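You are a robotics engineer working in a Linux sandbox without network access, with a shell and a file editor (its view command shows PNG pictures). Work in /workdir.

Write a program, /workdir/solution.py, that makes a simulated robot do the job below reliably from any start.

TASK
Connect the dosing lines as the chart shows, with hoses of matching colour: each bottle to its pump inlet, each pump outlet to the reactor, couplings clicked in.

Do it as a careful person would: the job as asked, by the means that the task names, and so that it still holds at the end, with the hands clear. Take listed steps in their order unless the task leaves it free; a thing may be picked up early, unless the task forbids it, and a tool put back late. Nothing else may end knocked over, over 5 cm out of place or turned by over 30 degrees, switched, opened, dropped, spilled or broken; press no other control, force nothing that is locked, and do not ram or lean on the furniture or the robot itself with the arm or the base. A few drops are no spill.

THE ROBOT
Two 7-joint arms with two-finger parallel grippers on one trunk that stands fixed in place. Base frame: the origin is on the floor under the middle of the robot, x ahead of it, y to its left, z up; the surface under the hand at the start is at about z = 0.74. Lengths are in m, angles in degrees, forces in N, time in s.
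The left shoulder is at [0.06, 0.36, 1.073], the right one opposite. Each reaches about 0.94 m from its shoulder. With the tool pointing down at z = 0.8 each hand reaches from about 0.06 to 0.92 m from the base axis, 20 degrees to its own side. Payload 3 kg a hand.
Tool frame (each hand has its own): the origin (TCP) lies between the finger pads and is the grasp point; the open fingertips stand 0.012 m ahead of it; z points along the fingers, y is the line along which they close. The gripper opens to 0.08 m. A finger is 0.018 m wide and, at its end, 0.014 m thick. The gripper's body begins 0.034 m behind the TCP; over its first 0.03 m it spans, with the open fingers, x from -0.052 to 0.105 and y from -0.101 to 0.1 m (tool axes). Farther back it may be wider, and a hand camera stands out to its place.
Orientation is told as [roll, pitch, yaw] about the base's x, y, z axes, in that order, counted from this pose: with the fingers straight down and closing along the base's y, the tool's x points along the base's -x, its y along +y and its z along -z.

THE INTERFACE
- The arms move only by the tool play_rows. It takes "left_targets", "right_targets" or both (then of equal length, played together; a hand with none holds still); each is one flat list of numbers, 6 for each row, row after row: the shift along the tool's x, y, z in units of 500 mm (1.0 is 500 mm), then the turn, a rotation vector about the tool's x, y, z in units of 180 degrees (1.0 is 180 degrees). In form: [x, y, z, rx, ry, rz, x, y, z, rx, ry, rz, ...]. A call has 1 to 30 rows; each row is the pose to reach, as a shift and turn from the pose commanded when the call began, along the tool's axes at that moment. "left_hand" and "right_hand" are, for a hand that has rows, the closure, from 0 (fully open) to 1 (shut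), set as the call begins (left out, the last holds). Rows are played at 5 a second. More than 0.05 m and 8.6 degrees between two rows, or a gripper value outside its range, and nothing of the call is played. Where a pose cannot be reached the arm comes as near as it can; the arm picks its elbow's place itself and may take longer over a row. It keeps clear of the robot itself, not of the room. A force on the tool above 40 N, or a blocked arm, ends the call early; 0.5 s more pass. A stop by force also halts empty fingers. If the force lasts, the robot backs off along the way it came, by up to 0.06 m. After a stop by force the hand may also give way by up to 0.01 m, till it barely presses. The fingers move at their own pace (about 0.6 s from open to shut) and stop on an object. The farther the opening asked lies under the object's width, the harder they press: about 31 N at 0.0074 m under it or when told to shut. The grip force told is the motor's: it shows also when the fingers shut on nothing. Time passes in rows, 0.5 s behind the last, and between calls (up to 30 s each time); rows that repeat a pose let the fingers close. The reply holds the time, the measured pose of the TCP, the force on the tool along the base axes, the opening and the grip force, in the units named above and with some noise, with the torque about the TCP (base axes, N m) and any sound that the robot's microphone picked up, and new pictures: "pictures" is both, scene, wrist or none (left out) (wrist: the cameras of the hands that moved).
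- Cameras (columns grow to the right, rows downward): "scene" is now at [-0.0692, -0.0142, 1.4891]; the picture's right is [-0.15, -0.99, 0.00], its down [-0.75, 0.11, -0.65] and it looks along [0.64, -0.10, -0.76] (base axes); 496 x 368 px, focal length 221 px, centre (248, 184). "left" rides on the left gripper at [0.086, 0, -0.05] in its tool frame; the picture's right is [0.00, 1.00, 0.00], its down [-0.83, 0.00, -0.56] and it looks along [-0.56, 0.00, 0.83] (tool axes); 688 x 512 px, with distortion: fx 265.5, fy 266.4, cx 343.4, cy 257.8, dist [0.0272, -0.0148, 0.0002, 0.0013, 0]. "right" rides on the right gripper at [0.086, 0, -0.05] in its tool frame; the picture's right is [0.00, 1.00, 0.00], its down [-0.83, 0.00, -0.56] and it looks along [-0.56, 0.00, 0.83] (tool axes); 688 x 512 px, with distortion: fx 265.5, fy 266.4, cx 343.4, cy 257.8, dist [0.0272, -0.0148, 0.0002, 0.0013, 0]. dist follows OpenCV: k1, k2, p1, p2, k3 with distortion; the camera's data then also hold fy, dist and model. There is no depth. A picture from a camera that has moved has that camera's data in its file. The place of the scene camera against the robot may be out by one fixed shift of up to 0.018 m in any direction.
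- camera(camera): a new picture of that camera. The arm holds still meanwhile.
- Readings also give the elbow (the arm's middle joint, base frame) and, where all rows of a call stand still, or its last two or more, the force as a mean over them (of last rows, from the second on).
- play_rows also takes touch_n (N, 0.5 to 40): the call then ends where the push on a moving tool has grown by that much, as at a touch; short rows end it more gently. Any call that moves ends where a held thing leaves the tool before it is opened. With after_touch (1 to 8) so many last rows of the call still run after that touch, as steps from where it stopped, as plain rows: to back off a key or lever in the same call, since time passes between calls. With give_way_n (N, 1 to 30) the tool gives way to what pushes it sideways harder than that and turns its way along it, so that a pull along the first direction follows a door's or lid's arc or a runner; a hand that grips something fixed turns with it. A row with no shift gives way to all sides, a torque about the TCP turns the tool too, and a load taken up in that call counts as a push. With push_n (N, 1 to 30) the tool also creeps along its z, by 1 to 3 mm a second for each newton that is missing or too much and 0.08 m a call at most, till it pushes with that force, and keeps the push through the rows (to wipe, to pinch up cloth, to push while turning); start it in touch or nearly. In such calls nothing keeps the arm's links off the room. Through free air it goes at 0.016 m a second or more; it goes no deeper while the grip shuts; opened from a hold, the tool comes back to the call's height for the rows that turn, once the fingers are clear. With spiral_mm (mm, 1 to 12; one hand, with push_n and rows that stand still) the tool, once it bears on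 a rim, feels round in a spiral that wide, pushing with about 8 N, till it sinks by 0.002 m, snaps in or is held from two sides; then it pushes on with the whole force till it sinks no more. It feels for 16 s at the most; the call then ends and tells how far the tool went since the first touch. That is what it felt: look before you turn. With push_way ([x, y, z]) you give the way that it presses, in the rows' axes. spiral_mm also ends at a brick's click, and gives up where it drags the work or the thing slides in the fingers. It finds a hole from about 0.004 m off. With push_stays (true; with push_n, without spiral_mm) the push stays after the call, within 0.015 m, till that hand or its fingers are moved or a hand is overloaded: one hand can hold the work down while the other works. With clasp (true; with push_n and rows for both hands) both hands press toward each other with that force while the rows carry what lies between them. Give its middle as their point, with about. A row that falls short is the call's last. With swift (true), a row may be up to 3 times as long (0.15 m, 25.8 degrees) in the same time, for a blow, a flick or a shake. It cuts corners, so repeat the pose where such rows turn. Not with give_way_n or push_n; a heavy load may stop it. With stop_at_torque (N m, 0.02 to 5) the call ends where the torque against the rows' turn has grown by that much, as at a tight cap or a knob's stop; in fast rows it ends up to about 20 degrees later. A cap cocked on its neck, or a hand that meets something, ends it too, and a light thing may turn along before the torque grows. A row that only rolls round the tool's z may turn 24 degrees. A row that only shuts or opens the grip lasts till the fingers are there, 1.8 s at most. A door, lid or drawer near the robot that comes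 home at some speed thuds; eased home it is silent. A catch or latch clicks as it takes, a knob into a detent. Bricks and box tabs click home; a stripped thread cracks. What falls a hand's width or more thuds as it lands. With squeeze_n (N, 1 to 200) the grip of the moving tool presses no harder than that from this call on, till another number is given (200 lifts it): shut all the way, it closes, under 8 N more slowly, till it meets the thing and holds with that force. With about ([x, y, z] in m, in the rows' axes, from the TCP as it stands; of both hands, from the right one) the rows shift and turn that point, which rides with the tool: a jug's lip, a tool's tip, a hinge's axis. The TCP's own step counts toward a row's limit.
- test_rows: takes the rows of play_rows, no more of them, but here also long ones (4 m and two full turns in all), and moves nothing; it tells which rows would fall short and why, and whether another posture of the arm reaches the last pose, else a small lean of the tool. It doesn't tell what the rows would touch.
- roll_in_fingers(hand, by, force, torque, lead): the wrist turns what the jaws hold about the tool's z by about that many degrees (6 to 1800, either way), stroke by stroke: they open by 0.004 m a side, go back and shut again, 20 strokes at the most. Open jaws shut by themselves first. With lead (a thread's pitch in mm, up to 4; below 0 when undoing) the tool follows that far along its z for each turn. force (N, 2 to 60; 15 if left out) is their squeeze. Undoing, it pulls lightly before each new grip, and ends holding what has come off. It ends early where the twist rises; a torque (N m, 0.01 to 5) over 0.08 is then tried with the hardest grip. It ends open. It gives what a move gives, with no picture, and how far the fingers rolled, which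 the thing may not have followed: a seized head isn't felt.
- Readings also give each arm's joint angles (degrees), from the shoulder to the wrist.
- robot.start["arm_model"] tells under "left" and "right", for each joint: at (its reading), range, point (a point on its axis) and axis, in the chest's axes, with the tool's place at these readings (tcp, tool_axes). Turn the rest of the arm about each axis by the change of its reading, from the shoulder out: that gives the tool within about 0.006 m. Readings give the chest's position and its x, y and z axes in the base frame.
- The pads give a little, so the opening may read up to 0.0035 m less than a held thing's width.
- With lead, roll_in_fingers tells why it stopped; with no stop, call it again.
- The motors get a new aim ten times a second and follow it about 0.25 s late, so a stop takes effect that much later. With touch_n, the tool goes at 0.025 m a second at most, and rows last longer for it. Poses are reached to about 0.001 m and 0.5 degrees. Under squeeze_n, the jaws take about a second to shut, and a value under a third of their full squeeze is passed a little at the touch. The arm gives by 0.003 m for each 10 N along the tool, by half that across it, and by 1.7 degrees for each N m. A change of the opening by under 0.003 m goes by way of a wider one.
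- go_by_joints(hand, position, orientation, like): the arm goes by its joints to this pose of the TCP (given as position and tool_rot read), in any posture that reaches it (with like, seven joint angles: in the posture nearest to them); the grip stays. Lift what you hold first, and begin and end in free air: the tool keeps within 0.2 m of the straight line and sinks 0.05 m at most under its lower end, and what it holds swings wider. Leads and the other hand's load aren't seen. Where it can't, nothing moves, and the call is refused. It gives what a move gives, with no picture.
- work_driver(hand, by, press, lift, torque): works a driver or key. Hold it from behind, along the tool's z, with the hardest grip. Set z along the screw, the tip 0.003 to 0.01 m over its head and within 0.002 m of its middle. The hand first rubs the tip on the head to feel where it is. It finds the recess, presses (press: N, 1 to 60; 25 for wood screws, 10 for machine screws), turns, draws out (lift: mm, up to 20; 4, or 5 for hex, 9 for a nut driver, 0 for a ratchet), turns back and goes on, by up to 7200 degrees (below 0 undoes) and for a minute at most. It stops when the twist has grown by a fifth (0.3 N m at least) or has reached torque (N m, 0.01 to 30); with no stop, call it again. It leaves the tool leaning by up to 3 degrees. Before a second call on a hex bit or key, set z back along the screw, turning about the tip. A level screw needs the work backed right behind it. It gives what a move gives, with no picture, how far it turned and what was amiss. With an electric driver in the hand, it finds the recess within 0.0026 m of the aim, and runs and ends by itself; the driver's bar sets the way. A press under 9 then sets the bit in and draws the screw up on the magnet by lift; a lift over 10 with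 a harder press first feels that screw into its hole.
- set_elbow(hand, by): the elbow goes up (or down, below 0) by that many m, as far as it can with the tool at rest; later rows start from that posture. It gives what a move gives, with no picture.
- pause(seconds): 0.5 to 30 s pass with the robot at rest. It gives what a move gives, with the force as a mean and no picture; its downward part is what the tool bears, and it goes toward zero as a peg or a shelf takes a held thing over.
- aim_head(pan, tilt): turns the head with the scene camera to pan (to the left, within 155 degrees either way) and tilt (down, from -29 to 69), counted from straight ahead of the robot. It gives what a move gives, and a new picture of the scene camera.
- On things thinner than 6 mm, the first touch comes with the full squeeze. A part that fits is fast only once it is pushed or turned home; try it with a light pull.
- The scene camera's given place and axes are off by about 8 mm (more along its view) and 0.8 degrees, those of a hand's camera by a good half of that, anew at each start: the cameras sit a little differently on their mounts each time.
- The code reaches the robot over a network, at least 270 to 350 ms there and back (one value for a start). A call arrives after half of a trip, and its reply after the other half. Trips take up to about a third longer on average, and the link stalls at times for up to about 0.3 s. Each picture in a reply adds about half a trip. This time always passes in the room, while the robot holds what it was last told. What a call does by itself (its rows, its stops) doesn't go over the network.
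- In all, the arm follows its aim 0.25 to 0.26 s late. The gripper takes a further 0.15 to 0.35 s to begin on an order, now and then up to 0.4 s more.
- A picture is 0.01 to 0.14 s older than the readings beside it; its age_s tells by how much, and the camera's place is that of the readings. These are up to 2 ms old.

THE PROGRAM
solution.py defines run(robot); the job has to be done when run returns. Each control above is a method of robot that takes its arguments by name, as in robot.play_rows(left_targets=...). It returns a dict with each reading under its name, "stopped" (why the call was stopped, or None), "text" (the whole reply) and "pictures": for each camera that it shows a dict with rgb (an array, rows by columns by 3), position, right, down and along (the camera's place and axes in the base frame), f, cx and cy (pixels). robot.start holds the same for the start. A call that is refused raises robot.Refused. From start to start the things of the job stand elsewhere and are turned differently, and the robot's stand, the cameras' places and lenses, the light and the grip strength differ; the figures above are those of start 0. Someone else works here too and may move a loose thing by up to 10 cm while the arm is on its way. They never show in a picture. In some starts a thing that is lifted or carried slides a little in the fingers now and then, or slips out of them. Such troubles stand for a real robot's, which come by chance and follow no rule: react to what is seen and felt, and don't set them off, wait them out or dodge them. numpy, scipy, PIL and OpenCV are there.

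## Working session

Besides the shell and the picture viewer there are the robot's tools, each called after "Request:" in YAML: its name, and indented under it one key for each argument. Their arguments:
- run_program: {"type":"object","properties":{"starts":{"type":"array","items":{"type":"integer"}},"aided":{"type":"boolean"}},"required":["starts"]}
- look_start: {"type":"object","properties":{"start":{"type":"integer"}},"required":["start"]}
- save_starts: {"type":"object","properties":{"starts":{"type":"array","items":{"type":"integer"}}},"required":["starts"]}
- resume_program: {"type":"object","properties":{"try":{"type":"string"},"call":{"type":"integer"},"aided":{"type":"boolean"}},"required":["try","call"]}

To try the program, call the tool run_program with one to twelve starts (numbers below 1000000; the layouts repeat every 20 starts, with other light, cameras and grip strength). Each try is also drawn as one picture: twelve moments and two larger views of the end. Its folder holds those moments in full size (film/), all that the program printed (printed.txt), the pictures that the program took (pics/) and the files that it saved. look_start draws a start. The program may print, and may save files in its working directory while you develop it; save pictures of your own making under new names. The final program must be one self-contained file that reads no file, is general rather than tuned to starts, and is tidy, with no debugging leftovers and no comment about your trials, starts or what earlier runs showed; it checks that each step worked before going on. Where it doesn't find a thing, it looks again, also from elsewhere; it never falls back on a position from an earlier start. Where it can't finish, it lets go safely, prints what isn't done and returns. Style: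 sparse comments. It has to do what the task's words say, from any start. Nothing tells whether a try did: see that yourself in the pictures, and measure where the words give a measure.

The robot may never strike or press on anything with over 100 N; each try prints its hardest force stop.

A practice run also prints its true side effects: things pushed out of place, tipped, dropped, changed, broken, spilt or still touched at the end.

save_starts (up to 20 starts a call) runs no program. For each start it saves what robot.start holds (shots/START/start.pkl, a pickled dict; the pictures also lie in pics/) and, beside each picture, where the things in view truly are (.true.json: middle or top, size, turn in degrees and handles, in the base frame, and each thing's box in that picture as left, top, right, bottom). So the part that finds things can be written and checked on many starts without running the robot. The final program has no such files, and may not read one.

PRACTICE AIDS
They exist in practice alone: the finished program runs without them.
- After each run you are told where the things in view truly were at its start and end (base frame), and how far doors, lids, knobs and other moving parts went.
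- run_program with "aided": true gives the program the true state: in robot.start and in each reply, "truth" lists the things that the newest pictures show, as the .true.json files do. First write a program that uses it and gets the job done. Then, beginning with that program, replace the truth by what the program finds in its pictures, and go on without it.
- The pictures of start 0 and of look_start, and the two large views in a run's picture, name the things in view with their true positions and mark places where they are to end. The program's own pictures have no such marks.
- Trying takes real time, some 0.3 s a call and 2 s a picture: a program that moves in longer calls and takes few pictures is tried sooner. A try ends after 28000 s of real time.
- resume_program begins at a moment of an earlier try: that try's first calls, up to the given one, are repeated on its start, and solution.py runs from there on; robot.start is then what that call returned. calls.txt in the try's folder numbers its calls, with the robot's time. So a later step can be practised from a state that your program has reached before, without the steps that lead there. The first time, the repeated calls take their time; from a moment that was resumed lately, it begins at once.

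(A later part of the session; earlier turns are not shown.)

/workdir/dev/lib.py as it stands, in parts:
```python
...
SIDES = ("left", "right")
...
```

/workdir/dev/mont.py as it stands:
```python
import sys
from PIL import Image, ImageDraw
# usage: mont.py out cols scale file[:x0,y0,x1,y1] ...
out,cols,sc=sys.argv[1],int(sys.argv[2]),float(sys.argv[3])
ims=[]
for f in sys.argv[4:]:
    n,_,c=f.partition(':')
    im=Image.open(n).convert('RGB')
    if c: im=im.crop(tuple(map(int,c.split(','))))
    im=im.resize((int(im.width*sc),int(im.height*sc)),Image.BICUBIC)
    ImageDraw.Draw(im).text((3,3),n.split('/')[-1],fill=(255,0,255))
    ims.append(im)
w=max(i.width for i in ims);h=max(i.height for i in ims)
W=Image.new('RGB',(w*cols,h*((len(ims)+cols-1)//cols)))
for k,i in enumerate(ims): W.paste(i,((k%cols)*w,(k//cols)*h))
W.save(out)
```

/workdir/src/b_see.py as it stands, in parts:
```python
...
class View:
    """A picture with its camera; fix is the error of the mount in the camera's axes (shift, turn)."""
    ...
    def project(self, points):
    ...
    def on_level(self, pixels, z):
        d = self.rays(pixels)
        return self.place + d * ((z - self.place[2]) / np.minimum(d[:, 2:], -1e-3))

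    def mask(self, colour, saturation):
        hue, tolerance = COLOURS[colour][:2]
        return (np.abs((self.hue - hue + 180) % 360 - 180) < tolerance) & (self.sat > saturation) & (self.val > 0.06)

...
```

View /workdir/dev/a.png

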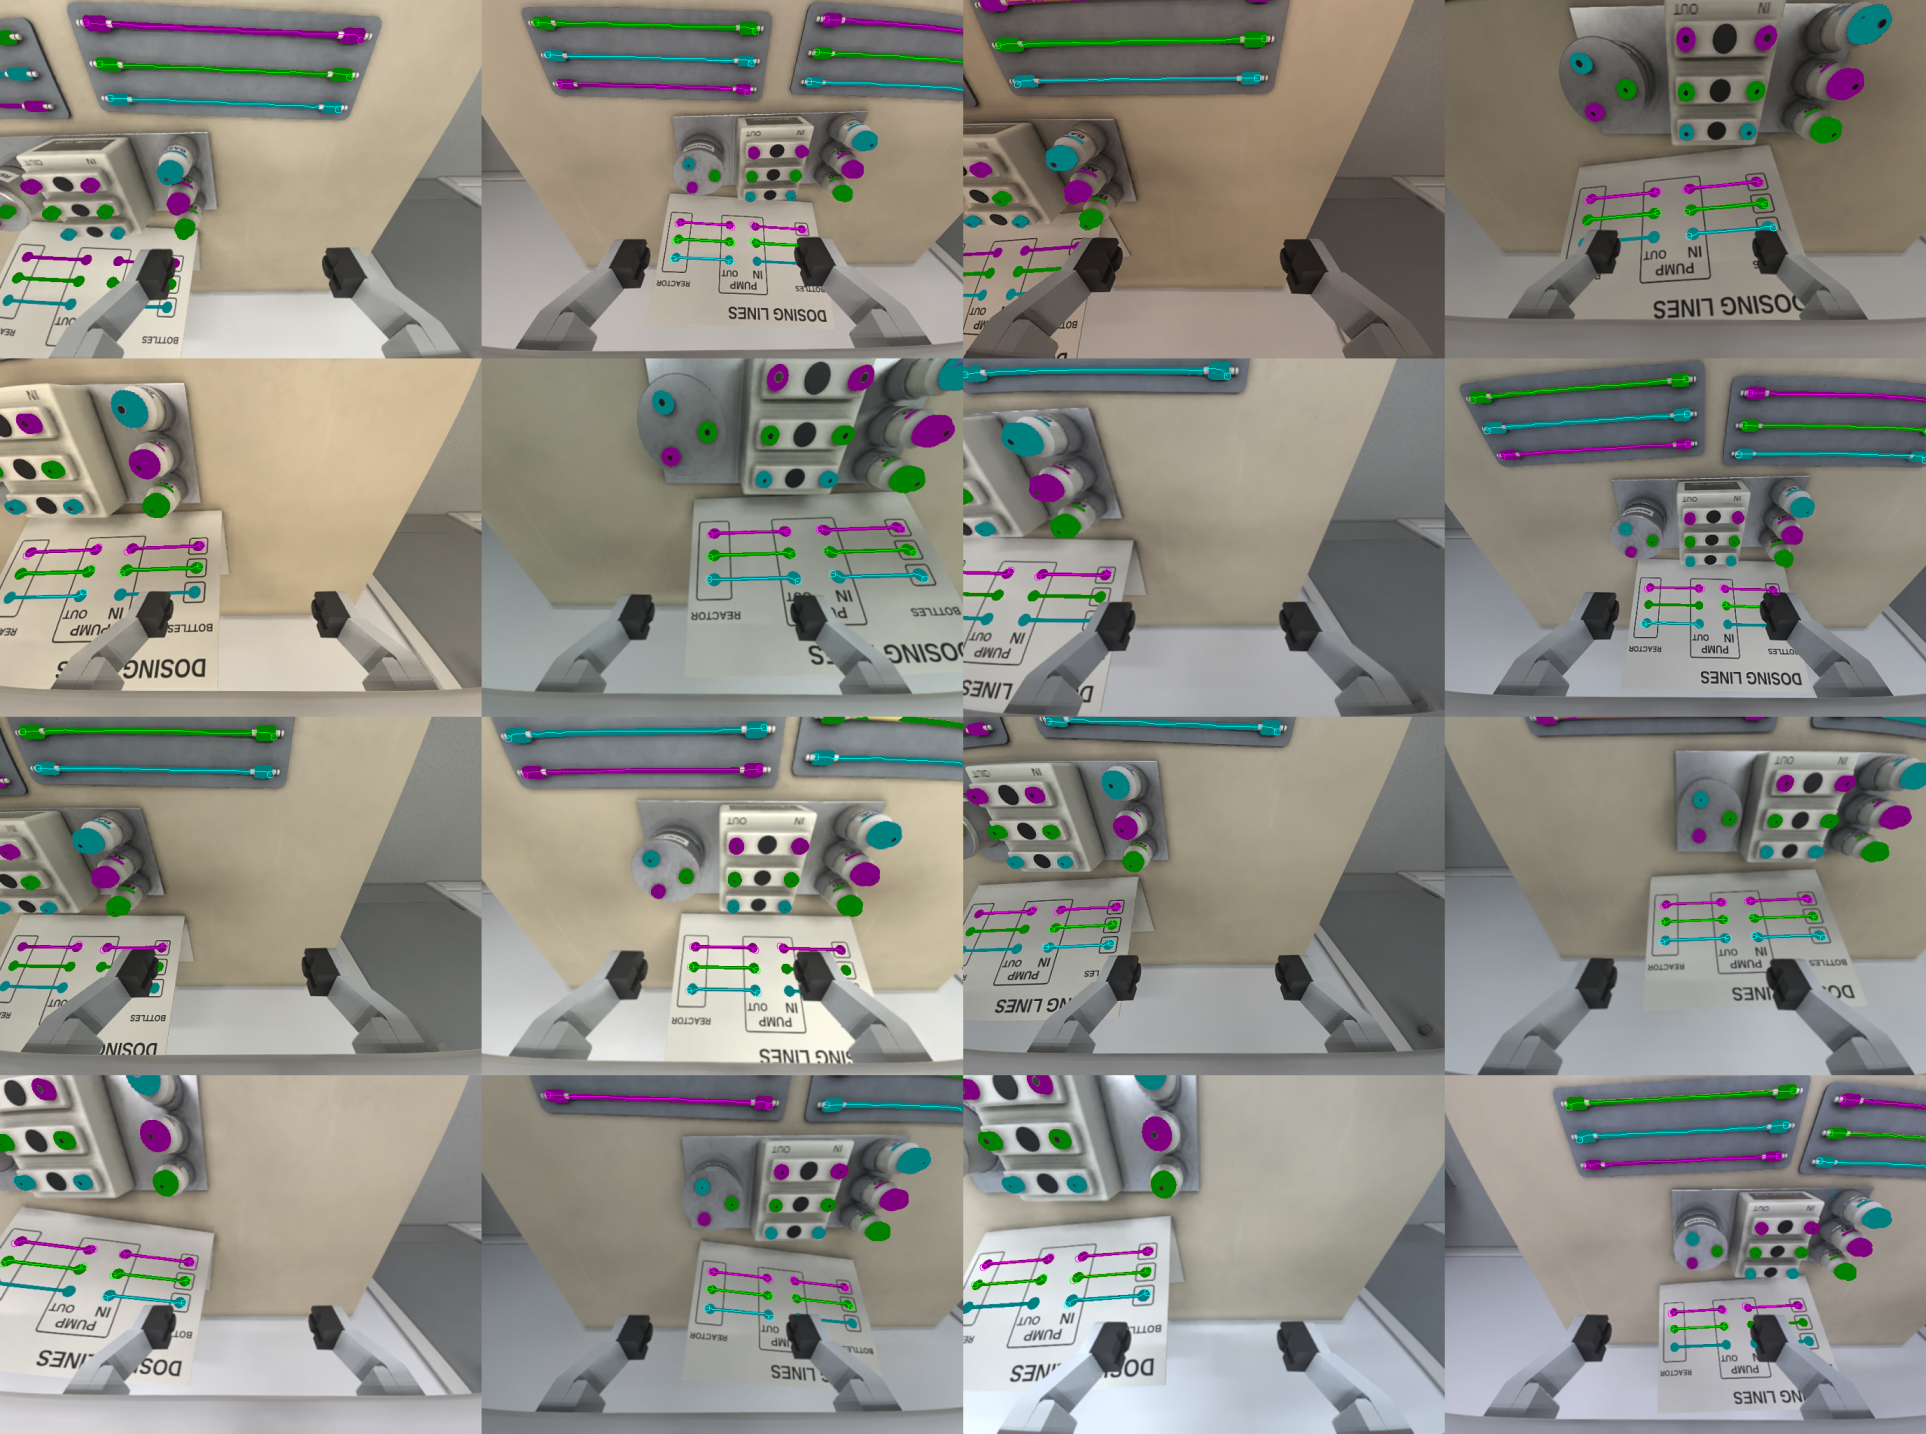

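```bash
cd /workdir && cut -c1-330 runs/012_start0/printed.txt | grep -v coupling | head -60; cat dev/e7.py dev/e8.py; cut -c1-700 runs/011_start0/printed.txt | tail -30
```

```text
tube 138.6 right [0.4459, -0.4663, 0.7588] F [-0.1, -0.3, -0.7] 0.0047 None [   8.   22.  -15.  151.   37.   10. -132.] None None
shown 147.8 right [0.46, -0.1251, 1.3005] F [0.7, -0.1, 0.2] 0.0047 None [ 34. -15.  -3. 101.  -1.  94. -64.] None None
taken 154.5 left [0.4518, -0.0438, 1.0682] F [0.2, -0.4, -0.5] 0.015 None [ 47.  -7.  -1. 137.  68.  21. -87.] None None
shown 166.1 left [0.4581, 0.1395, 1.3102] F [0.4, 0.0, 0.6] 0.0147 None [ 32. -32. -12. 126.  35.  64. -69.] None None
taken 172.2 right [0.4681, 0.0406, 1.0689] F [0.0, -0.2, 0.2] 0.0154 None [ 60.  -6. -15. 136.  66.  22. -87.] None None
carried 180.7 left [0.6679, -0.1656, 0.9401] F [-0.6, -0.8, 1.0] 0.0148 None [ 64.  46. -29.  93. -12.   5.  42.] None None
carried 180.7 right [0.615, -0.3682, 0.9793] F [0.4, 0.3, -0.1] 0.0154 None [  36.   21.  -54.  118.   63.   77. -134.] None None
over 183.6 left [0.6973, -0.1779, 0.8981] F [0.4, -0.4, -0.5] 0.0148 None [ 59.  55. -26.  82. -11.   5.  42.] None None
pushed 187.8 left [0.6968, -0.1783, 0.8784] F [-0.8, 0.5, 0.6] 0.0148 stopped in row 5 (left hand): it sank and bears again, or is held from two sides; the commanded pose is now the measured one [ 61.  58. -28.  81. -10.   4.  44.] snap [-0.0004, -0.0002, -0.0086]
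off 192.1 left [0.6504, -0.1609, 0.9276] F [0.5, 0.1, -0.2] 0.0319 None [ 70.  46. -34.  97. -12.   1.  45.] None None
over 197.5 right [0.6189, -0.3185, 0.9006] F [0.4, 0.9, 0.4] 0.0154 None [  36.   29.  -47.  120.   73.   73. -139.] None None
pushed 215.2 right [0.618, -0.3211, 0.8762] F [1.9, 1.4, 0.7] 0.0147 stopped in row 5 (right hand): it sank and bears again, or is held from two sides; the commanded pose is now the measured one [  32.   31.  -43.  120.   76.   71. -142.] snap [-0.0014, -0.0017, -0.0092]
off 219.5 right [0.6132, -0.3715, 0.9262] F [-0.6, 0.3, -0.3] 0.0316 None [  30.   25.  -47.  120.   68.   75. -139.] None None
tube 237.1 right [0.3972, -0.4652, 0.7582] F [-0.2, 0.4, 0.0] 0.0049 None [   0.   19.   -7.  158.   42.    4. -137.] None None
shown 246.2 right [0.4595, -0.1252, 1.3] F [0.2, -0.3, 0.2] 0.0049 None [ 33. -15.  -2. 102.  -0.  94. -64.] None None
taken 252.8 left [0.4511, -0.0445, 1.0683] F [-0.7, -0.5, -0.5] 0.0149 None [123. -36. -83. 141. -37.   9. -10.] None None
shown 264.3 left [0.4586, 0.1387, 1.3104] F [-0.1, 0.2, -0.9] 0.0149 None [ 97. -65. -49. 127. -27.  60. -24.] None None
taken 270.4 right [0.4593, 0.051, 1.0712] F [0.4, -0.6, -0.1] 0.0152 None [ 60.  -6. -13. 136.  65.  21. -86.] None None
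carried 279.7 left [0.6171, -0.1618, 0.9396] F [-0.4, 0.6, -0.2] 0.0147 None [ 86.  50. -43.  96.  74.   7. -35.] None None
carried 279.7 right [0.6834, -0.3068, 0.9824] F [0.5, 0.0, -0.7] 0.0152 None [  24.   46.  -45.   78.   56.  108. -148.] None None
over 282.5 left [0.645, -0.1778, 0.8994] F [0.3, 0.0, 0.4] 0.0147 None [ 80.  58. -40.  87.  74.   8. -34.] None None
pushed 287.6 left [0.6442, -0.1778, 0.8774] F [-0.8, -0.3, 1.3] 0.0149 stopped in row 5 (left hand): it sank and bears again, or is held from two sides; the commanded pose is now the measured one [ 77.  59. -35.  85.  77.   4. -38.] snap [-0.0002, 0.0, -0.0064]
off 291.7 left [0.6007, -0.1526, 0.927] F [-1.9, 0.1, -0.1] 0.0317 None [ 81.  46. -35.  99.  79.   0. -44.] None None
over 296.9 right [0.6546, -0.266, 0.9024] F [1.1, -0.6, -0.3] 0.0152 None [  31.   46.  -43.   90.   58.   98. -152.] None None
pushed 301.7 right [0.6552, -0.267, 0.8812] F [-0.4, -0.3, 1.3] 0.0152 stopped in row 5 (right hand): it sank and bears again, or is held from two sides; the commanded pose is now the measured one [  27.   48.  -39.   88.   57.   97. -153.] snap [-0.0001, 0.0001, -0.0086]
off 306.1 right [0.6835, -0.3075, 0.9311] F [-0.1, 0.1, 0.5] 0.032 None [  20.   49.  -38.   77.   54.  105. -150.] None None
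tube 321.4 left [0.455, 0.2104, 0.7594] F [-0.1, -0.4, 0.6] 0.0051 None [  93.   50.  -59.  142.   82.   42. -125.] None None
shown 329.2 left [0.4589, 0.1241, 1.2997] F [-0.1, 1.2, 0.4] 0.0051 None [ 125.   41. -125.   99.   34.  105.  -94.] None None
taken 335.3 right [0.45, 0.0427, 1.0671] F [0.3, 0.0, 0.2] 0.015 None [ 62.  -8. -15. 138.  66.  20. -86.] None None
shown 347.1 right [0.4586, -0.1376, 1.3112] F [0.9, 0.2, 0.3] 0.015 None [ 42. -34. -19. 127.  29.  61. -65.] None None
taken 353.2 left [0.4596, -0.0482, 1.0712] F [-0.4, -0.2, 1.1] 0.0152 None [ 134.   51. -104.  134.  100.   67.  -92.] None None
carried 359.9 right [0.6163, -0.1074, 0.9394] F [-0.3, 0.2, 0.3] 0.0149 None [  8.  20.  20. 138.  16. -23. -18.] None None
carried 359.9 left [0.6994, 0.0893, 0.9822] F [-0.1, -0.2, 0.0] 0.0152 None [  65.   47.  -66.  100.   93.   80. -115.] None None
over 362.9 right [0.6425, -0.095, 0.8989] F [-0.8, -0.4, -0.6] 0.0149 None [ 12.  29.  17. 131.  17. -25. -20.] None None
pushed 367.2 right [0.6419, -0.0952, 0.8779] F [0.3, -0.6, 1.4] 0.0149 stopped in row 5 (right hand): it sank and bears again, or is held from two sides; the commanded pose is now the measured one [ 12.  32.  17. 130.  16. -28. -20.] snap [-0.0002, -0.0001, -0.0086]
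off 371.7 right [0.597, -0.1163, 0.9279] F [-0.3, -0.2, -0.2] 0.0318 None [  8.  20.  20. 142.  14. -27. -16.] None None
over 377.0 left [0.7037, 0.039, 0.9025] F [-0.1, -0.1, -1.0] 0.0152 None [  63.   55.  -58.   96.   99.   75. -116.] None None
pushed 392.8 left [0.707, 0.0389, 0.8801] F [-1.0, 0.8, 1.9] 0.015 stopped in row 5 (left hand): it sank and bears again, or is held from two sides; the commanded pose is now the measured one [  59.   56.  -54.   94.   99.   74. -118.] snap [0.0028, -0.0005, -0.0073]
off 397.1 left [0.7023, 0.0886, 0.9304] F [0.6, -0.7, 0.5] 0.0319 None [  60.   49.  -59.   99.   94.   78. -119.] None None


def coup(b, name):
    return sorted([(np.array(t["centre"]).tolist(), t.get("tilt"), t["yaw"]) for t in b.r["truth"] if t["name"] == name + " coupling" and t["centre"][2] > 0.77], key=lambda k: k[0][2])


def brief(b, s, tag):
    print(tag, b.r["clock"], b.r[s + "_position"], b.r[s + "_tool_rot"], "F", b.r[s + "_contact_force"], "M", b.r[s + "_moment"], b.r[s + "_finger_gap"], b.r["stopped"], b.r[s + "_joint angles"])
    for l in b.r["text"].split("\n"):
        if "sound" in l.lower() or "click" in l.lower() or "heard" in l.lower():
            print("   >>", l)


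def run(robot):
    b = Bot(robot)
    b.keep(robot.pause(seconds=0.5))
    b.look("scene")
    k = coup(b, "blue")
    print(k)
    inhand = {}
    for s, kk in zip(("left", "right"), k):
        p, A = b.pose(s)
        inhand[s] = A.T @ (np.array(kk[0]) - 0.007 * Z - p)
        print(s, inhand[s])

    def at(s, pt, az):
        A = hold_pose(np.zeros(3), -Z, azim(az))[1]
        return np.array(pt) - A @ inhand[s], A

    pin = np.array([0.7034, -0.0905, 0.8533])
    bot = np.array([0.5813, 0.0271, 0.8544])
    b.move(left=[at("left", [0.48, 0.03, 0.97], 105), at("left", bot + [-0.02, 0.03, 0.1], 100)], right=[at("right", [0.5, -0.14, 1.02], 245), at("right", pin + [0, 0, 0.1], 208)], step=0.025, pictures="both")
    brief(b, "right", "above")
    brief(b, "left", "above")
    b.move(right=at("right", pin + [0, 0, 0.03], 208), step=0.02, hold=3, pictures="both")
    brief(b, "right", "near")
    print(coup(b, "blue"))
    b.move(right=at("right", pin + [0, 0, 0.018], 208), step=0.01, hold=3, pictures="wrist")
    brief(b, "right", "nearer")
    for h in (0.014, 0.011, 0.008, 0.006, 0.004, 0.002, 0.0, -0.002, -0.004):
        b.move(right=at("right", pin + [0, 0, h], 208), step=0.002, hold=3, pictures="wrist" if h in (0.011, 0.004, -0.004) else None)
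        brief(b, "right", "h %.3f" % h)
        if b.r["right_contact_force"][2] > 25:
            break
    b.look("scene")
    print(coup(b, "blue"))
    b.save()


def coup(b, name):
    return sorted([(np.array(t["centre"]).tolist(), t.get("tilt"), t["yaw"]) for t in b.r["truth"] if t["name"] == name + " coupling" and t["centre"][2] > 0.77], key=lambda k: k[0][2])


def brief(b, s, tag):
    print(tag, b.r["clock"], b.r[s + "_position"], b.r[s + "_tool_rot"], "F", b.r[s + "_contact_force"], b.r.get(s + "_mean force"), "M", b.r[s + "_moment"], b.r[s + "_finger_gap"], b.r["stopped"])
    for l in b.r["text"].split("\n"):
        if not l.startswith(("left", "right", "chest", "head", "clock")):
            print("   >>", l)
    print("   keys", [k for k in b.r if not k.startswith(("left", "right", "chest", "head", "clock"))])


def run(robot):
    b = Bot(robot)
    b.keep(robot.pause(seconds=0.5))
    brief(b, "right", "start")
    p = b.pose("right")
    for h in (0.001, 0.002, 0.003, 0.004):
        b.move(right=up(p, h), step=0.002, hold=3)
        brief(b, "right", "pull %.3f" % h)
    b.move(right=up(p, 0.001), step=0.002, hold=3)
    brief(b, "right", "back")
    b.grip(right=0.55, pictures="wrist")
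    brief(b, "right", "open")
    b.move(right=[up(p, 0.012 * azim(208) + 0.012 * Z), up(p, 0.05 * azim(208) + 0.05 * Z)], step=0.015, pictures="wrist")
    b.move(right=up(p, 0.12 * azim(230) + 0.12 * Z), pictures="both")
    k = coup(b, "blue")
    print(k)
    pl, A = b.pose("left")
    inh = A.T @ (np.array(k[1][0]) - 0.007 * Z - pl)
    print(inh)

    def at(pt, az):
        A = hold_pose(np.zeros(3), -Z, azim(az))[1]
        return np.array(pt) - A @ inh, A

    bot = np.array([0.5813, 0.0271, 0.8544]) + [0.003, 0, 0]
    b.move(left=[at(bot + [0, 0, 0.05], 100), at(bot + [0, 0, 0.018], 100)], step=0.015, hold=2, pictures="wrist")
    brief(b, "left", "above")
    A = b.pose("left")[1]
    b.keep(robot.play_rows(left_targets=[0.0] * 6 * 5, push_n=18, push_way=list(A.T @ -Z), spiral_mm=5, pictures="both"))
    brief(b, "left", "spiral")
    print(coup(b, "blue"))
    b.save()
start 90.0 [0.6967, -0.0944, 0.8783] [-0.1, -45.2, 28.0] F [0.4, -4.4, 17.0] [-0.02, -4.63, 16.62] M [-0.01, -0.16, -0.04] 0.0146 None
   keys ['stopped', 'text', 'truth', 'pictures']
pull 0.001 91.7 [0.6967, -0.0944, 0.8783] [-0.1, -45.1, 27.9] F [-1.5, -4.5, 15.3] [-0.09, -4.52, 16.61] M [-0.04, -0.14, -0.04] 0.0146 None
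   keys ['stopped', 'text', 'truth', 'pictures']
pull 0.002 93.5 [0.6968, -0.0944, 0.8783] [-0.1, -45.0, 27.9] F [-1.2, -3.9, 10.2] [-1.37, -3.89, 11.51] M [0.0, -0.1, -0.01] 0.0146 None
   keys ['stopped', 'text', 'truth', 'pictures']
  short right [0.003 0.2  ]
pull 0.003 95.4 [0.6966, -0.0944, 0.8783] [-0.1, -45.0, 28.0] F [2.6, -1.3, 4.4] [2.91, -2.32, 5.27] M [-0.01, -0.15, -0.03] 0.0146 None
   keys ['stopped', 'text', 'truth', 'pictures']
  short right [0.004  0.3464]
pull 0.004 97.5 [0.6965, -0.0946, 0.8783] [0.3, -45.0, 27.7] F [2.0, -1.5, -2.3] [1.76, -2.19, -1.95] M [-0.07, -0.04, -0.04] 0.0146 None
   keys ['stopped', 'text', 'truth', 'pictures']
back 99.2 [0.6963, -0.0942, 0.8784] [-0.6, -45.0, 28.3] F [2.4, -3.1, -3.6] [1.88, -3.09, -3.77] M [-0.13, -0.05, 0.01] 0.0146 None
   keys ['stopped', 'text', 'truth', 'pictures']
open 101.7 [0.6963, -0.0943, 0.8784] [-0.6, -45.0, 28.3] F [-0.2, -0.7, 0.1] [0.14, -0.14, -0.11] M [-0.01, -0.02, -0.01] 0.0357 None
   keys ['stopped', 'text', 'truth', 'pictures']
[([0.703, -0.091, 0.859], 1, -149.0), ([0.562, 0.058, 0.961], 1, -114.0)]
[ 1.52687920e-02 -9.59101826e-05  2.57080686e-02]
above 108.8 [0.5829, 0.0337, 0.9013] [0.0, -45.3, -80.0] F [-0.3, 1.0, 0.3] [0.13, 0.34, -0.01] M [-0.01, -0.04, -0.02] 0.0146 None
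   keys ['stopped', 'text', 'truth', 'pictures']
spiral 119.6 [0.5789, 0.0348, 0.882] [0.5, -46.1, -80.0] F [-0.1, 0.6, 1.4] [-0.2, 0.53, 7.39] M [0.02, 0.06, 0.02] 0.0148 stopped in row 5 (left hand): it sank and bears again, or is held from two sides; the commanded pose is now the measured one
   >> the left tool went since the first touch: [-0.0041, 0.0017, -0.0132]
   >> heard: snap
   >> stopped in row 5 (left hand): it sank and bears again, or is held from two sides; the commanded pose is now the measured one
   keys ['stopped', 'text', 'the left tool went since the first touch', 'heard', 'stopped in row 5 (left hand)', 'truth', 'pictures']
[([0.703, -0.091, 0.859], 1, -149.0), ([0.581, 0.027, 0.86], 2, -120.0)]
```

```bash
cd /workdir && cat dev/e11.py dev/e12.py; cut -c1-600 runs/015_start0/printed.txt | tail -30; cut -c1-400 runs/014_start7/printed.txt | tail -40
```

```text
def joints(b, s, pose, like):
    b.keep(b.robot.go_by_joints(hand=s, position=list(pose[0]), orientation=list(Rot.from_matrix(pose[1] @ R0.T).as_euler("xyz", degrees=True)), like=like))


def run(robot):
    b = Bot(robot)
    b.keep(robot.pause(seconds=0.5))
    hp = lambda p, az: hold_pose(np.array(p), -Z, azim(az), s=0.025)
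    pump = [0.541, -0.208]
    for s, sg, cases in (("right", -1, ((-0.054, 15), (-0.054, 35), (0.054, 20))), ("left", 1, ((-0.054, 10), (0.054, 20)))):
        m = lambda a: a if sg > 0 else 360 - a
        for u, phi in cases:
            top = hp([0.40, 0.13 * sg, 1.285], m(100))
            joints(b, s, top, [34, -43, -10, 135, 32, 63, -64])
            print(s, u, phi, b.r["clock"], b.r[s + "_joint angles"])
            P = np.array([pump[0] + u, pump[1] - sg * 0.045, 0.8533 + 0.015])
            az = m(180 - phi)
            for g in [hp([0.42, P[1] + sg * 0.03, 1.1], m(120)), hp(P + 0.2 * Z + 0.02 * azim(az), az), hp(P + 0.06 * Z + 0.03 * azim(az), az), hp(P, az), hp(P + 0.05 * Z + 0.05 * azim(az), az), hp(P + 0.22 * Z + 0.1 * azim(az), az)]:
                b.move(**{s: g})
                print("    ", b.r["clock"], np.round(b.r[s + "_joint angles"]), b.r[s + "_elbow"], np.round(np.linalg.norm(b.pose(s)[0] - g[0]), 4), round(angle(b.pose(s)[1], g[1]), 1))
        joints(b, s, ([0.42, sg * 0.42, 1.15], frame(m(90), 0)), [14, -35, -15, 140, -10, 75, -85])
        print(b.r[s + "_joint angles"])
    s = "right"
    for x in (0.29, 0.335, 0.38):
        for y in (-0.49, -0.40, -0.3):
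            print(x, y, [(t, robot.test_rows(right_targets=b.rows(s, [([x, y, 1.0], frame(270, t)), ([x, y, 0.755], frame(270, t))]))["text"][:150]) for t in (-30, 0, 30)])


def coup(b, name):
    return sorted([(np.array(t["centre"]).tolist(), t.get("tilt"), t["yaw"]) for t in b.r["truth"] if t["name"] == name + " coupling" and t["centre"][2] > 0.77], key=lambda k: k[0][2])


def run(robot):
    b = Bot(robot)
    b.keep(robot.pause(seconds=0.5))
    b.look("right")
    k = coup(b, "blue")
    print(k)
    c = np.array(k[0][0])
    s, az = "right", 255
    g = hold_pose(c - 0.007 * Z, -Z, azim(az), s=0.025)
    b.move(**{s: up(g, 0.05 * azim(az)), s + "_hand": 0.4})
    for th in (45, 40, 35, 30, 25):
        g = hold_pose(c - 0.007 * Z, -Z, azim(az), theta=th, s=0.025)
        b.move(**{s: g}, step=0.012, hold=5, pictures="both")
        print(th, coup(b, "blue")[0], b.r[s + "_mean force"])
    b.look("left")
    b.save()
[([0.441, 0.097, 0.899], 1, -99.0), ([0.479, 0.243, 1.113], 55, -113.0)]
45 ([0.441, 0.097, 0.898], 1, -99.0) [0.05, 0.19, 0.13]
40 ([0.441, 0.101, 0.898], 1, -100.0) [-0.01, -0.09, 0.22]
35 ([0.443, 0.108, 0.896], 2, -100.0) [0.12, -0.23, -0.07]
30 ([0.444, 0.115, 0.894], 2, -100.0) [0.0, -0.05, -0.04]
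25 ([0.446, 0.121, 0.893], 3, -100.0) [-0.01, -0.25, 0.21]
left_elbow: [-0.078, 0.4279, 1.3
  short right [0.049  0.2599]
     33.5 [112. -15. -93. 169.  -0. -33. -22.] [0.1672, -0.408, 1.3752] 0.049 0.3
     34.6 [ 98. -23. -76. 174.  13. -33. -35.] [0.152, -0.4523, 1.3715] 0.0009 0.1
     37.3 [ 11. -56.  13. 172.  49.  26. -49.] [-0.1567, -0.3857, 1.3146] 0.0024 0.2
right 0.054 20 39.5 [34.0, -42.7, -10.5, 134.2, 32.4, 63.6, -63.8]
     41.5 [ 29. -47. -10. 164.  39.  33. -69.] [-0.0874, -0.4614, 1.3479] 0.0006 0.3
     43.8 [  3. -13.  22. 148.  30.   0. -23.] [0.0602, -0.3277, 1.398] 0.0025 0.4
     46.1 [ 57.  10. -40. 154. -14. -27.  15.] [0.1663, -0.2952, 1.376] 0.0014 0.1
     48.6 [ 21.  22.  -0. 146.   0. -33.   0.] [0.2418, -0.2926, 1.3368] 0.002 0.0
     50.9 [ 21.   7.  -0. 157.   0. -29.  -0.] [0.1712, -0.3189, 1.3751] 0.0016 0.0
     53.0 [ 19. -30.   2. 162.   2.   4.  -1.] [-0.0229, -0.3854, 1.3863] 0.0015 0.1
[12.9, -37.2, -18.0, 140.0, -10.9, 76.1, -88.7]
left -0.054 10 59.2 [34.0, -42.7, -10.3, 134.2, 32.0, 63.5, -63.3]
  short left [0.0041 0.3162]
     62.5 [ 37.   6.  21. 122.  -4.   7.   1.] [0.1306, 0.2685, 1.3791] 0.0041 0.3
     65.0 [ 63.  20.  -2.  98. -52.  44.  85.] [0.1446, 0.1962, 1.3386] 0.0024 0.3
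     67.0 [ 66.  30.  -6. 102. -65.  35. 103.] [0.1592, 0.1523, 1.3083] 0.0012 0.5
     68.5 [ 64.  39.  -7.  96. -67.  31. 105.] [0.1852, 0.1308, 1.2657] 0.0007 0.2
     70.0 [ 67.  28.  -6. 105. -66.  35. 106.] [0.1521, 0.1575, 1.3118] 0.0027 0.3
     72.1 [ 68.  11.   0. 107. -53.  48.  90.] [0.1139, 0.2291, 1.3625] 0.0021 0.4
left 0.054 20 76.8 [34.2, -42.7, -10.6, 134.2, 32.1, 63.5, -63.5]
     80.0 [ 37.   6.  21. 122.  -2.   8.  -1.] [0.1315, 0.269, 1.3796] 0.0021 0.2
  short left [0.003  0.1474]
     82.2 [ 59.  28.  -9.  90. -40.  29.  63.] [0.1859, 0.179, 1.3143] 0.003 0.1
     84.0 [ 64.  38. -17.  94. -52.  16.  80.] [0.1967, 0.1395, 1.2708] 0.0021 0.3
     85.4 [ 61.  48. -17.  86. -50.  14.  80.] [0.219, 0.1136, 1.2231] 0.0028 0.6
     87.0 [ 67.  37. -20.  97. -54.  15.  84.] [0.1814, 0.1371, 1.2772] 0.0014 0.4
  short left [0.0036 0.427 ]
     89.1 [ 67.  16. -13. 104. -46.  30.  70.] [0.1408, 0.2164, 1.3552] 0.0036 0.4
[12.6, -37.5, -17.7, 140.5, -11.1, 75.7, -88.7]
0.29 -0.49 [(-30, "right hand would fall short: row 2 (row 2: the arm would meet the robot's body; short by 0.244 m and 0.0 degrees; another posture of the arm reaches t"), (0, 'every row is in reach'), (30, 'every row is in reach')]
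0.29 -0.4 [(-30, "right hand would fall short: row 2 (row 2: the arm would meet the robot's body; short by 0.237 m and 0.0 degrees; another posture of the arm reaches t"), (0, "right hand would fall short: row 2 (row 2: the arm would meet the robot's body; short by 0.218 m and 0.0 degrees; another posture of the arm reaches t"), (30, 'every row is in reach')]
0.29 -0.3 [(-30, 'every row is in reach'), (0, 'right hand would fall short: row 2 (row 2: joint 2, 4 at its end (1 is at the shoulder); short by 0.197 m and 0.0 degrees; another posture of the arm '), (30, "right hand would fall short: row 2 (row 2: the arm would meet the robot's body; short by 0.213 m and 0.0 degrees; another posture of the arm reaches t")]
0.335 -0.49 [(-30, 'every row is in reach'), (0, 'every row is in reach'), (30, 'every row is in reach')]
0.335 -0.4 [(-30, 'every row is in reach'), (0, 'every row is in reach'), (30, 'every row is in reach')]
0.335 -0.3 [(-30, 'every row is in reach'), (0, 'every row is in reach'), (30, 'every row is in reach')]
0.38 -0.49 [(-30, 'every row is in reach'), (0, 'every row is in reach'), (30, 'every row is in reach')]
0.38 -0.4 [(-30, 'every row is in reach'), (0, 'every row is in reach'), (30, 'every row is in reach')]
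0.38 -0.3 [(-30, 'every row is in reach'), (0, 'every row is in reach'), (30, 'every row is in reach')]
```

```bash
cd /workdir && python3 - <<'E'
import json,glob,collections,pickle,numpy as np
L,C,lay=pickle.load(open('dev/layouts.pkl','rb'))
names=collections.Counter()
for n in range(20):
    for c in ('scene','left','right'):
        for t in json.load(open('shots/%d/pics/000_%s.true.json'%(n,c)))['things']: names[t['name']]+=1
print(names)
for n in range(20): print(n,np.round(lay[n][0],3))
E
python3 dev/mont.py dev/a.png 5 0.55 $(for n in $(seq 0 19); do echo shots/$n/pics/000_right.png; done)
```

```text
Counter({'yellow coupling': 237, 'blue coupling': 234, 'red coupling': 129, 'red hose': 120, 'yellow hose': 120, 'blue hose': 120})
0 [ 0.649 -0.139  1.407]
1 [0.546 0.013 0.706]
2 [ 0.554 -0.033 -0.179]
3 [0.538 0.01  1.005]
4 [ 0.536 -0.013 -0.568]
5 [ 0.537 -0.025 -0.252]
6 [ 0.544 -0.035  0.332]
7 [ 0.54  -0.206  0.456]
8 [ 0.534 -0.171  1.153]
9 [0.538 0.016 0.407]
10 [ 0.539 -0.128  0.1  ]
11 [ 0.542  0.011 -1.204]
12 [0.536 0.025 0.135]
13 [ 0.534 -0.027  0.102]
14 [ 0.537 -0.155  0.135]
15 [ 0.598 -0.029 -0.147]
16 [ 0.592 -0.1    0.682]
17 [ 0.63  -0.083  0.103]
18 [ 0.596  0.016 -0.19 ]
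19 [0.535 0.019 0.108]
```

View /workdir/dev/a.png

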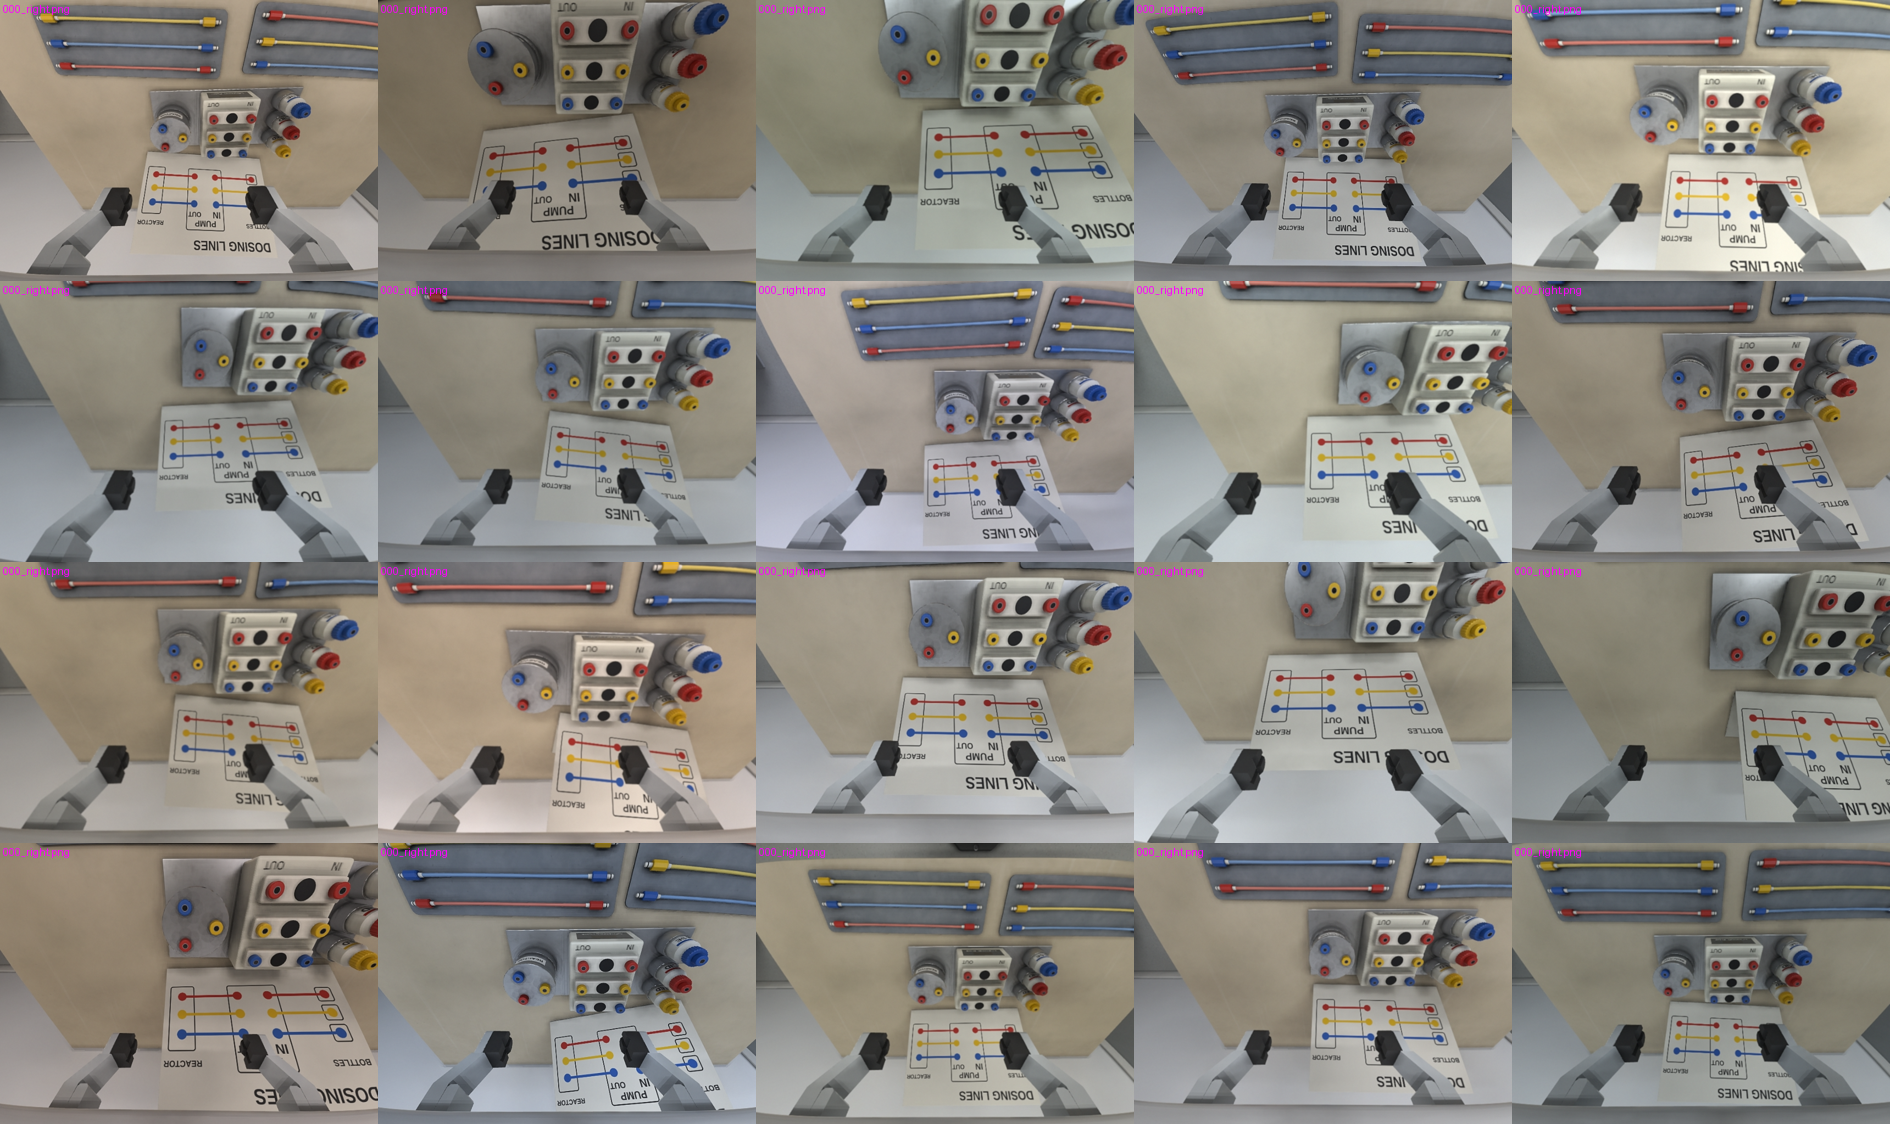

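```bash
cd /workdir && cat > dev/t19.py <<'E'
for f in ('a_geo','b_see'): exec(open('src/%s.py'%f).read())
import pickle
np.set_printoptions(linewidth=220,suppress=True,precision=3)
L,C,lay=pickle.load(open('dev/layouts.pkl','rb'))
pts={1:[(484,130),(632,114)],9:[(1680,436),(1815,420)],16:[(550,1020),(690,1000)],6:[(548,411),(670,426)],10:[(176,694),(298,706)],0:[(148,152),(261,157)],13:[(1268,656),(1416,653)],11:[(560,712),(690,725)],15:[(167,968),(335,967)]}
for n,pp in pts.items():
    st=pickle.load(open('shots/%d/start.pkl'%n,'rb'))
    v=View(st['pictures']['right'],np.zeros(6))
    px=(np.array(pp)-[378*(n%5),281*(n//5)])/0.55
    print(n,(v.on_level(px,0.74)[:,:2]-lay[n][0][:2]).ravel())
E
python3 dev/t19.py; python3 dev/mont.py dev/a.png 2 1.3 runs/012_start0/pics/057_left.png runs/012_start0/pics/036_right.png  runs/012_start0/pics/040_right.png runs/012_start0/pics/045_left.png
```

```text
1 [ 0.168 -0.279  0.119  0.129]
9 [ 0.2   -0.199  0.134  0.226]
16 [ 0.207 -0.133  0.117  0.305]
6 [ 0.131 -0.198  0.191  0.224]
10 [ 0.133 -0.182  0.181  0.233]
0 [ 0.129 -0.257  0.153  0.167]
13 [ 0.141 -0.304  0.133  0.126]
11 [ 0.12  -0.102  0.171  0.309]
15 [ 0.123 -0.221  0.121  0.222]Traceback (most recent call last):
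  File "/workdir/dev/mont.py", line 8, in <module>
    im=Image.open(n).convert('RGB')
       ~~~~~~~~~~^^^
    fp = builtins.open(filename, "rb")
FileNotFoundError: [Errno 2] No such file or directory: 'runs/012_start0/pics/057_left.png'
```

View /workdir/dev/a.png

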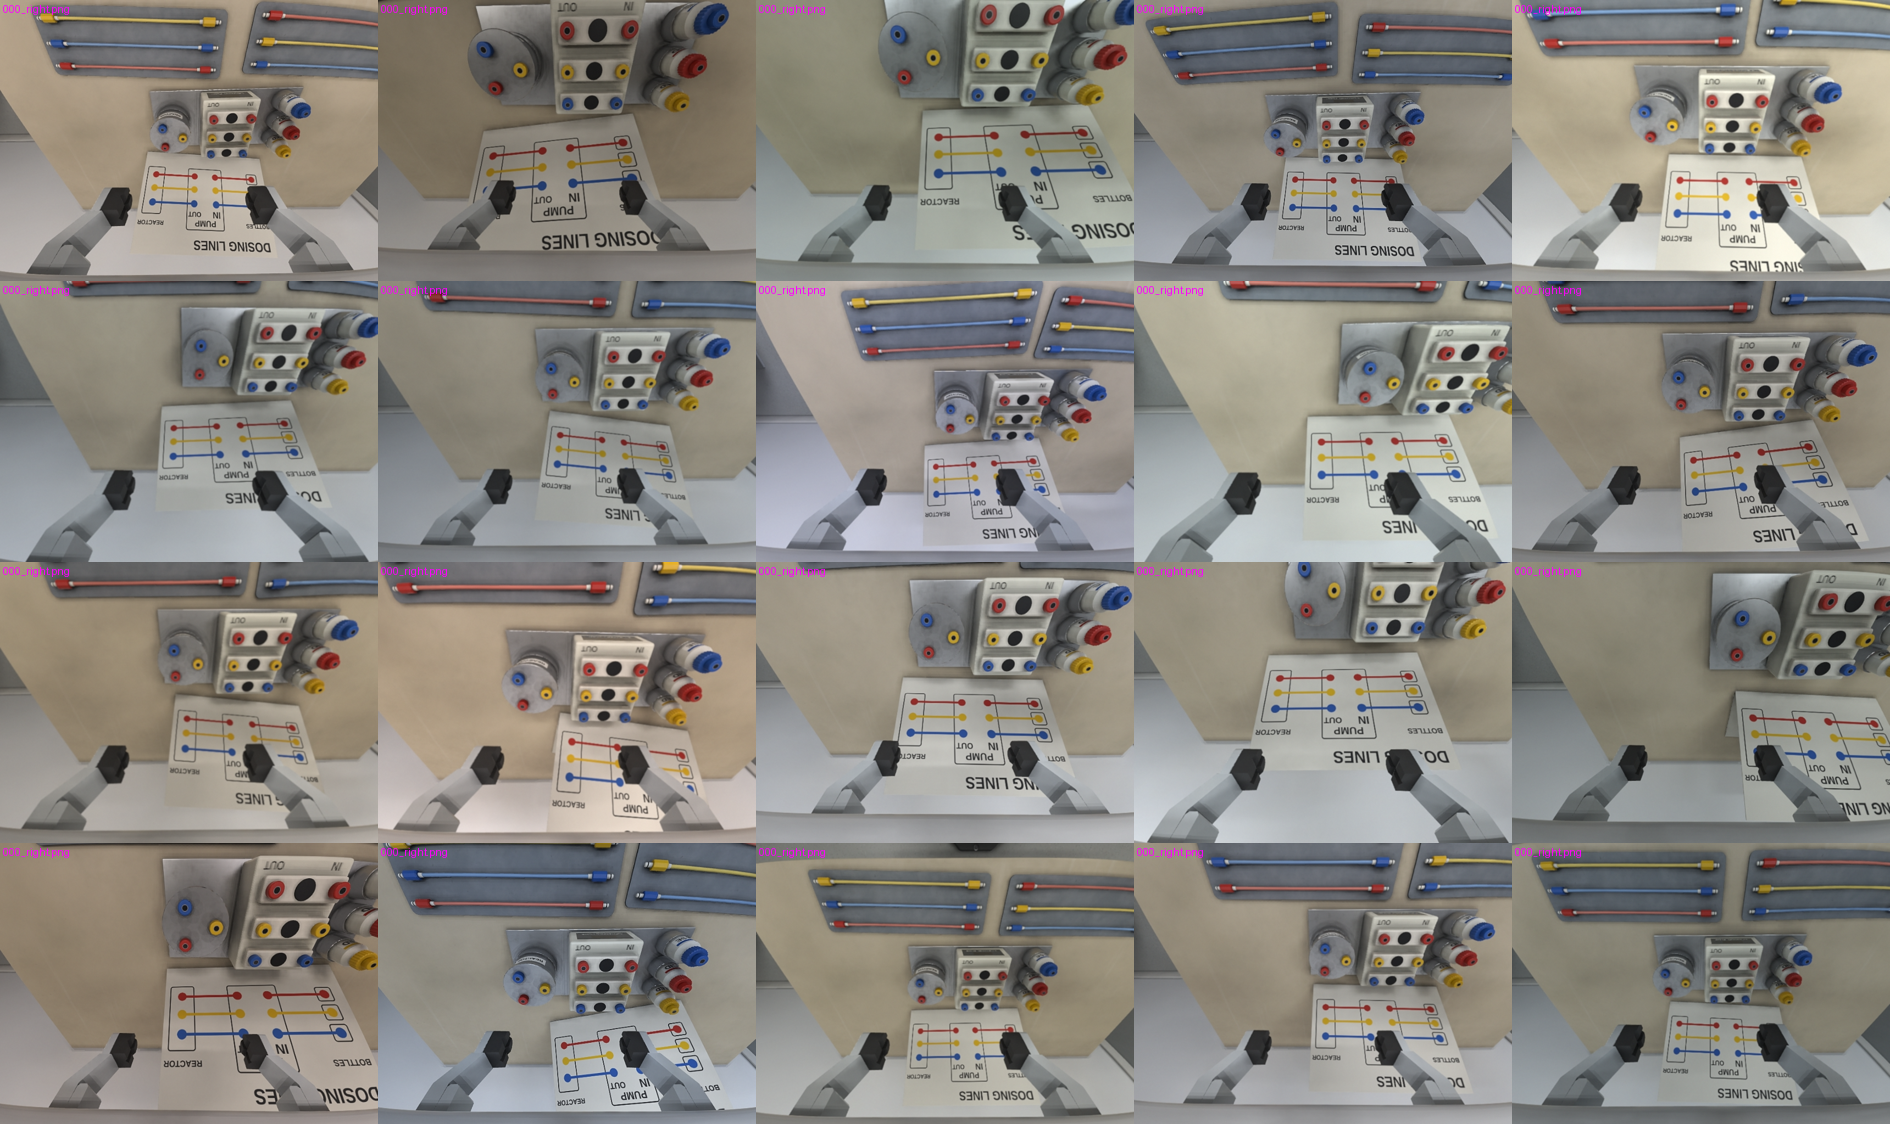

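```bash
cd /workdir && cat > dev/t20.py <<'E'
for f in ('a_geo','b_see'): exec(open('src/%s.py'%f).read())
import pickle
np.set_printoptions(linewidth=220,suppress=True,precision=3)
fix=dict(zip(SIDES,pickle.load(open('dev/cal0.pkl','rb'))[0]))
log=pickle.load(open('runs/006_start0/log.pkl','rb'))
V=[View(p,fix[c]) for r in log for c,p in r['pictures'].items() if c!='scene']
g=np.stack(np.meshgrid(np.arange(0.11,0.3,0.003),np.arange(-0.28,0.2,0.003),np.arange(0.76,1.0,0.003),indexing='ij'),-1).reshape(-1,3)+[0.6502,-0.1366,0]
for c in COLOURS:
    n=np.zeros(len(g))
    for v in V:
        px=v.project(g).round().astype(int); ok=(px>=0).all(1)&(px<[688,512]).all(1); m=v.mask(c,0.45)
        n[ok]+=m[px[ok,1],px[ok,0]]
    k=g[n>=n.max()-1]-[0.6502,-0.1366,0]
    for sel in (k[:,1]<-0.1,k[:,1]>0): print(c,n.max(),sel.sum(),np.median(k[sel],axis=0))
E
python3 dev/t20.py
```

```text
red 12.0 260 [ 0.167 -0.208  0.817]
red 12.0 327 [0.194 0.11  0.817]
yellow 12.0 102 [ 0.196 -0.118  0.853]
yellow 12.0 199 [0.218 0.11  0.853]
blue 11.0 60 [ 0.215 -0.121  0.892]
blue 11.0 20 [0.236 0.068 0.892]
```

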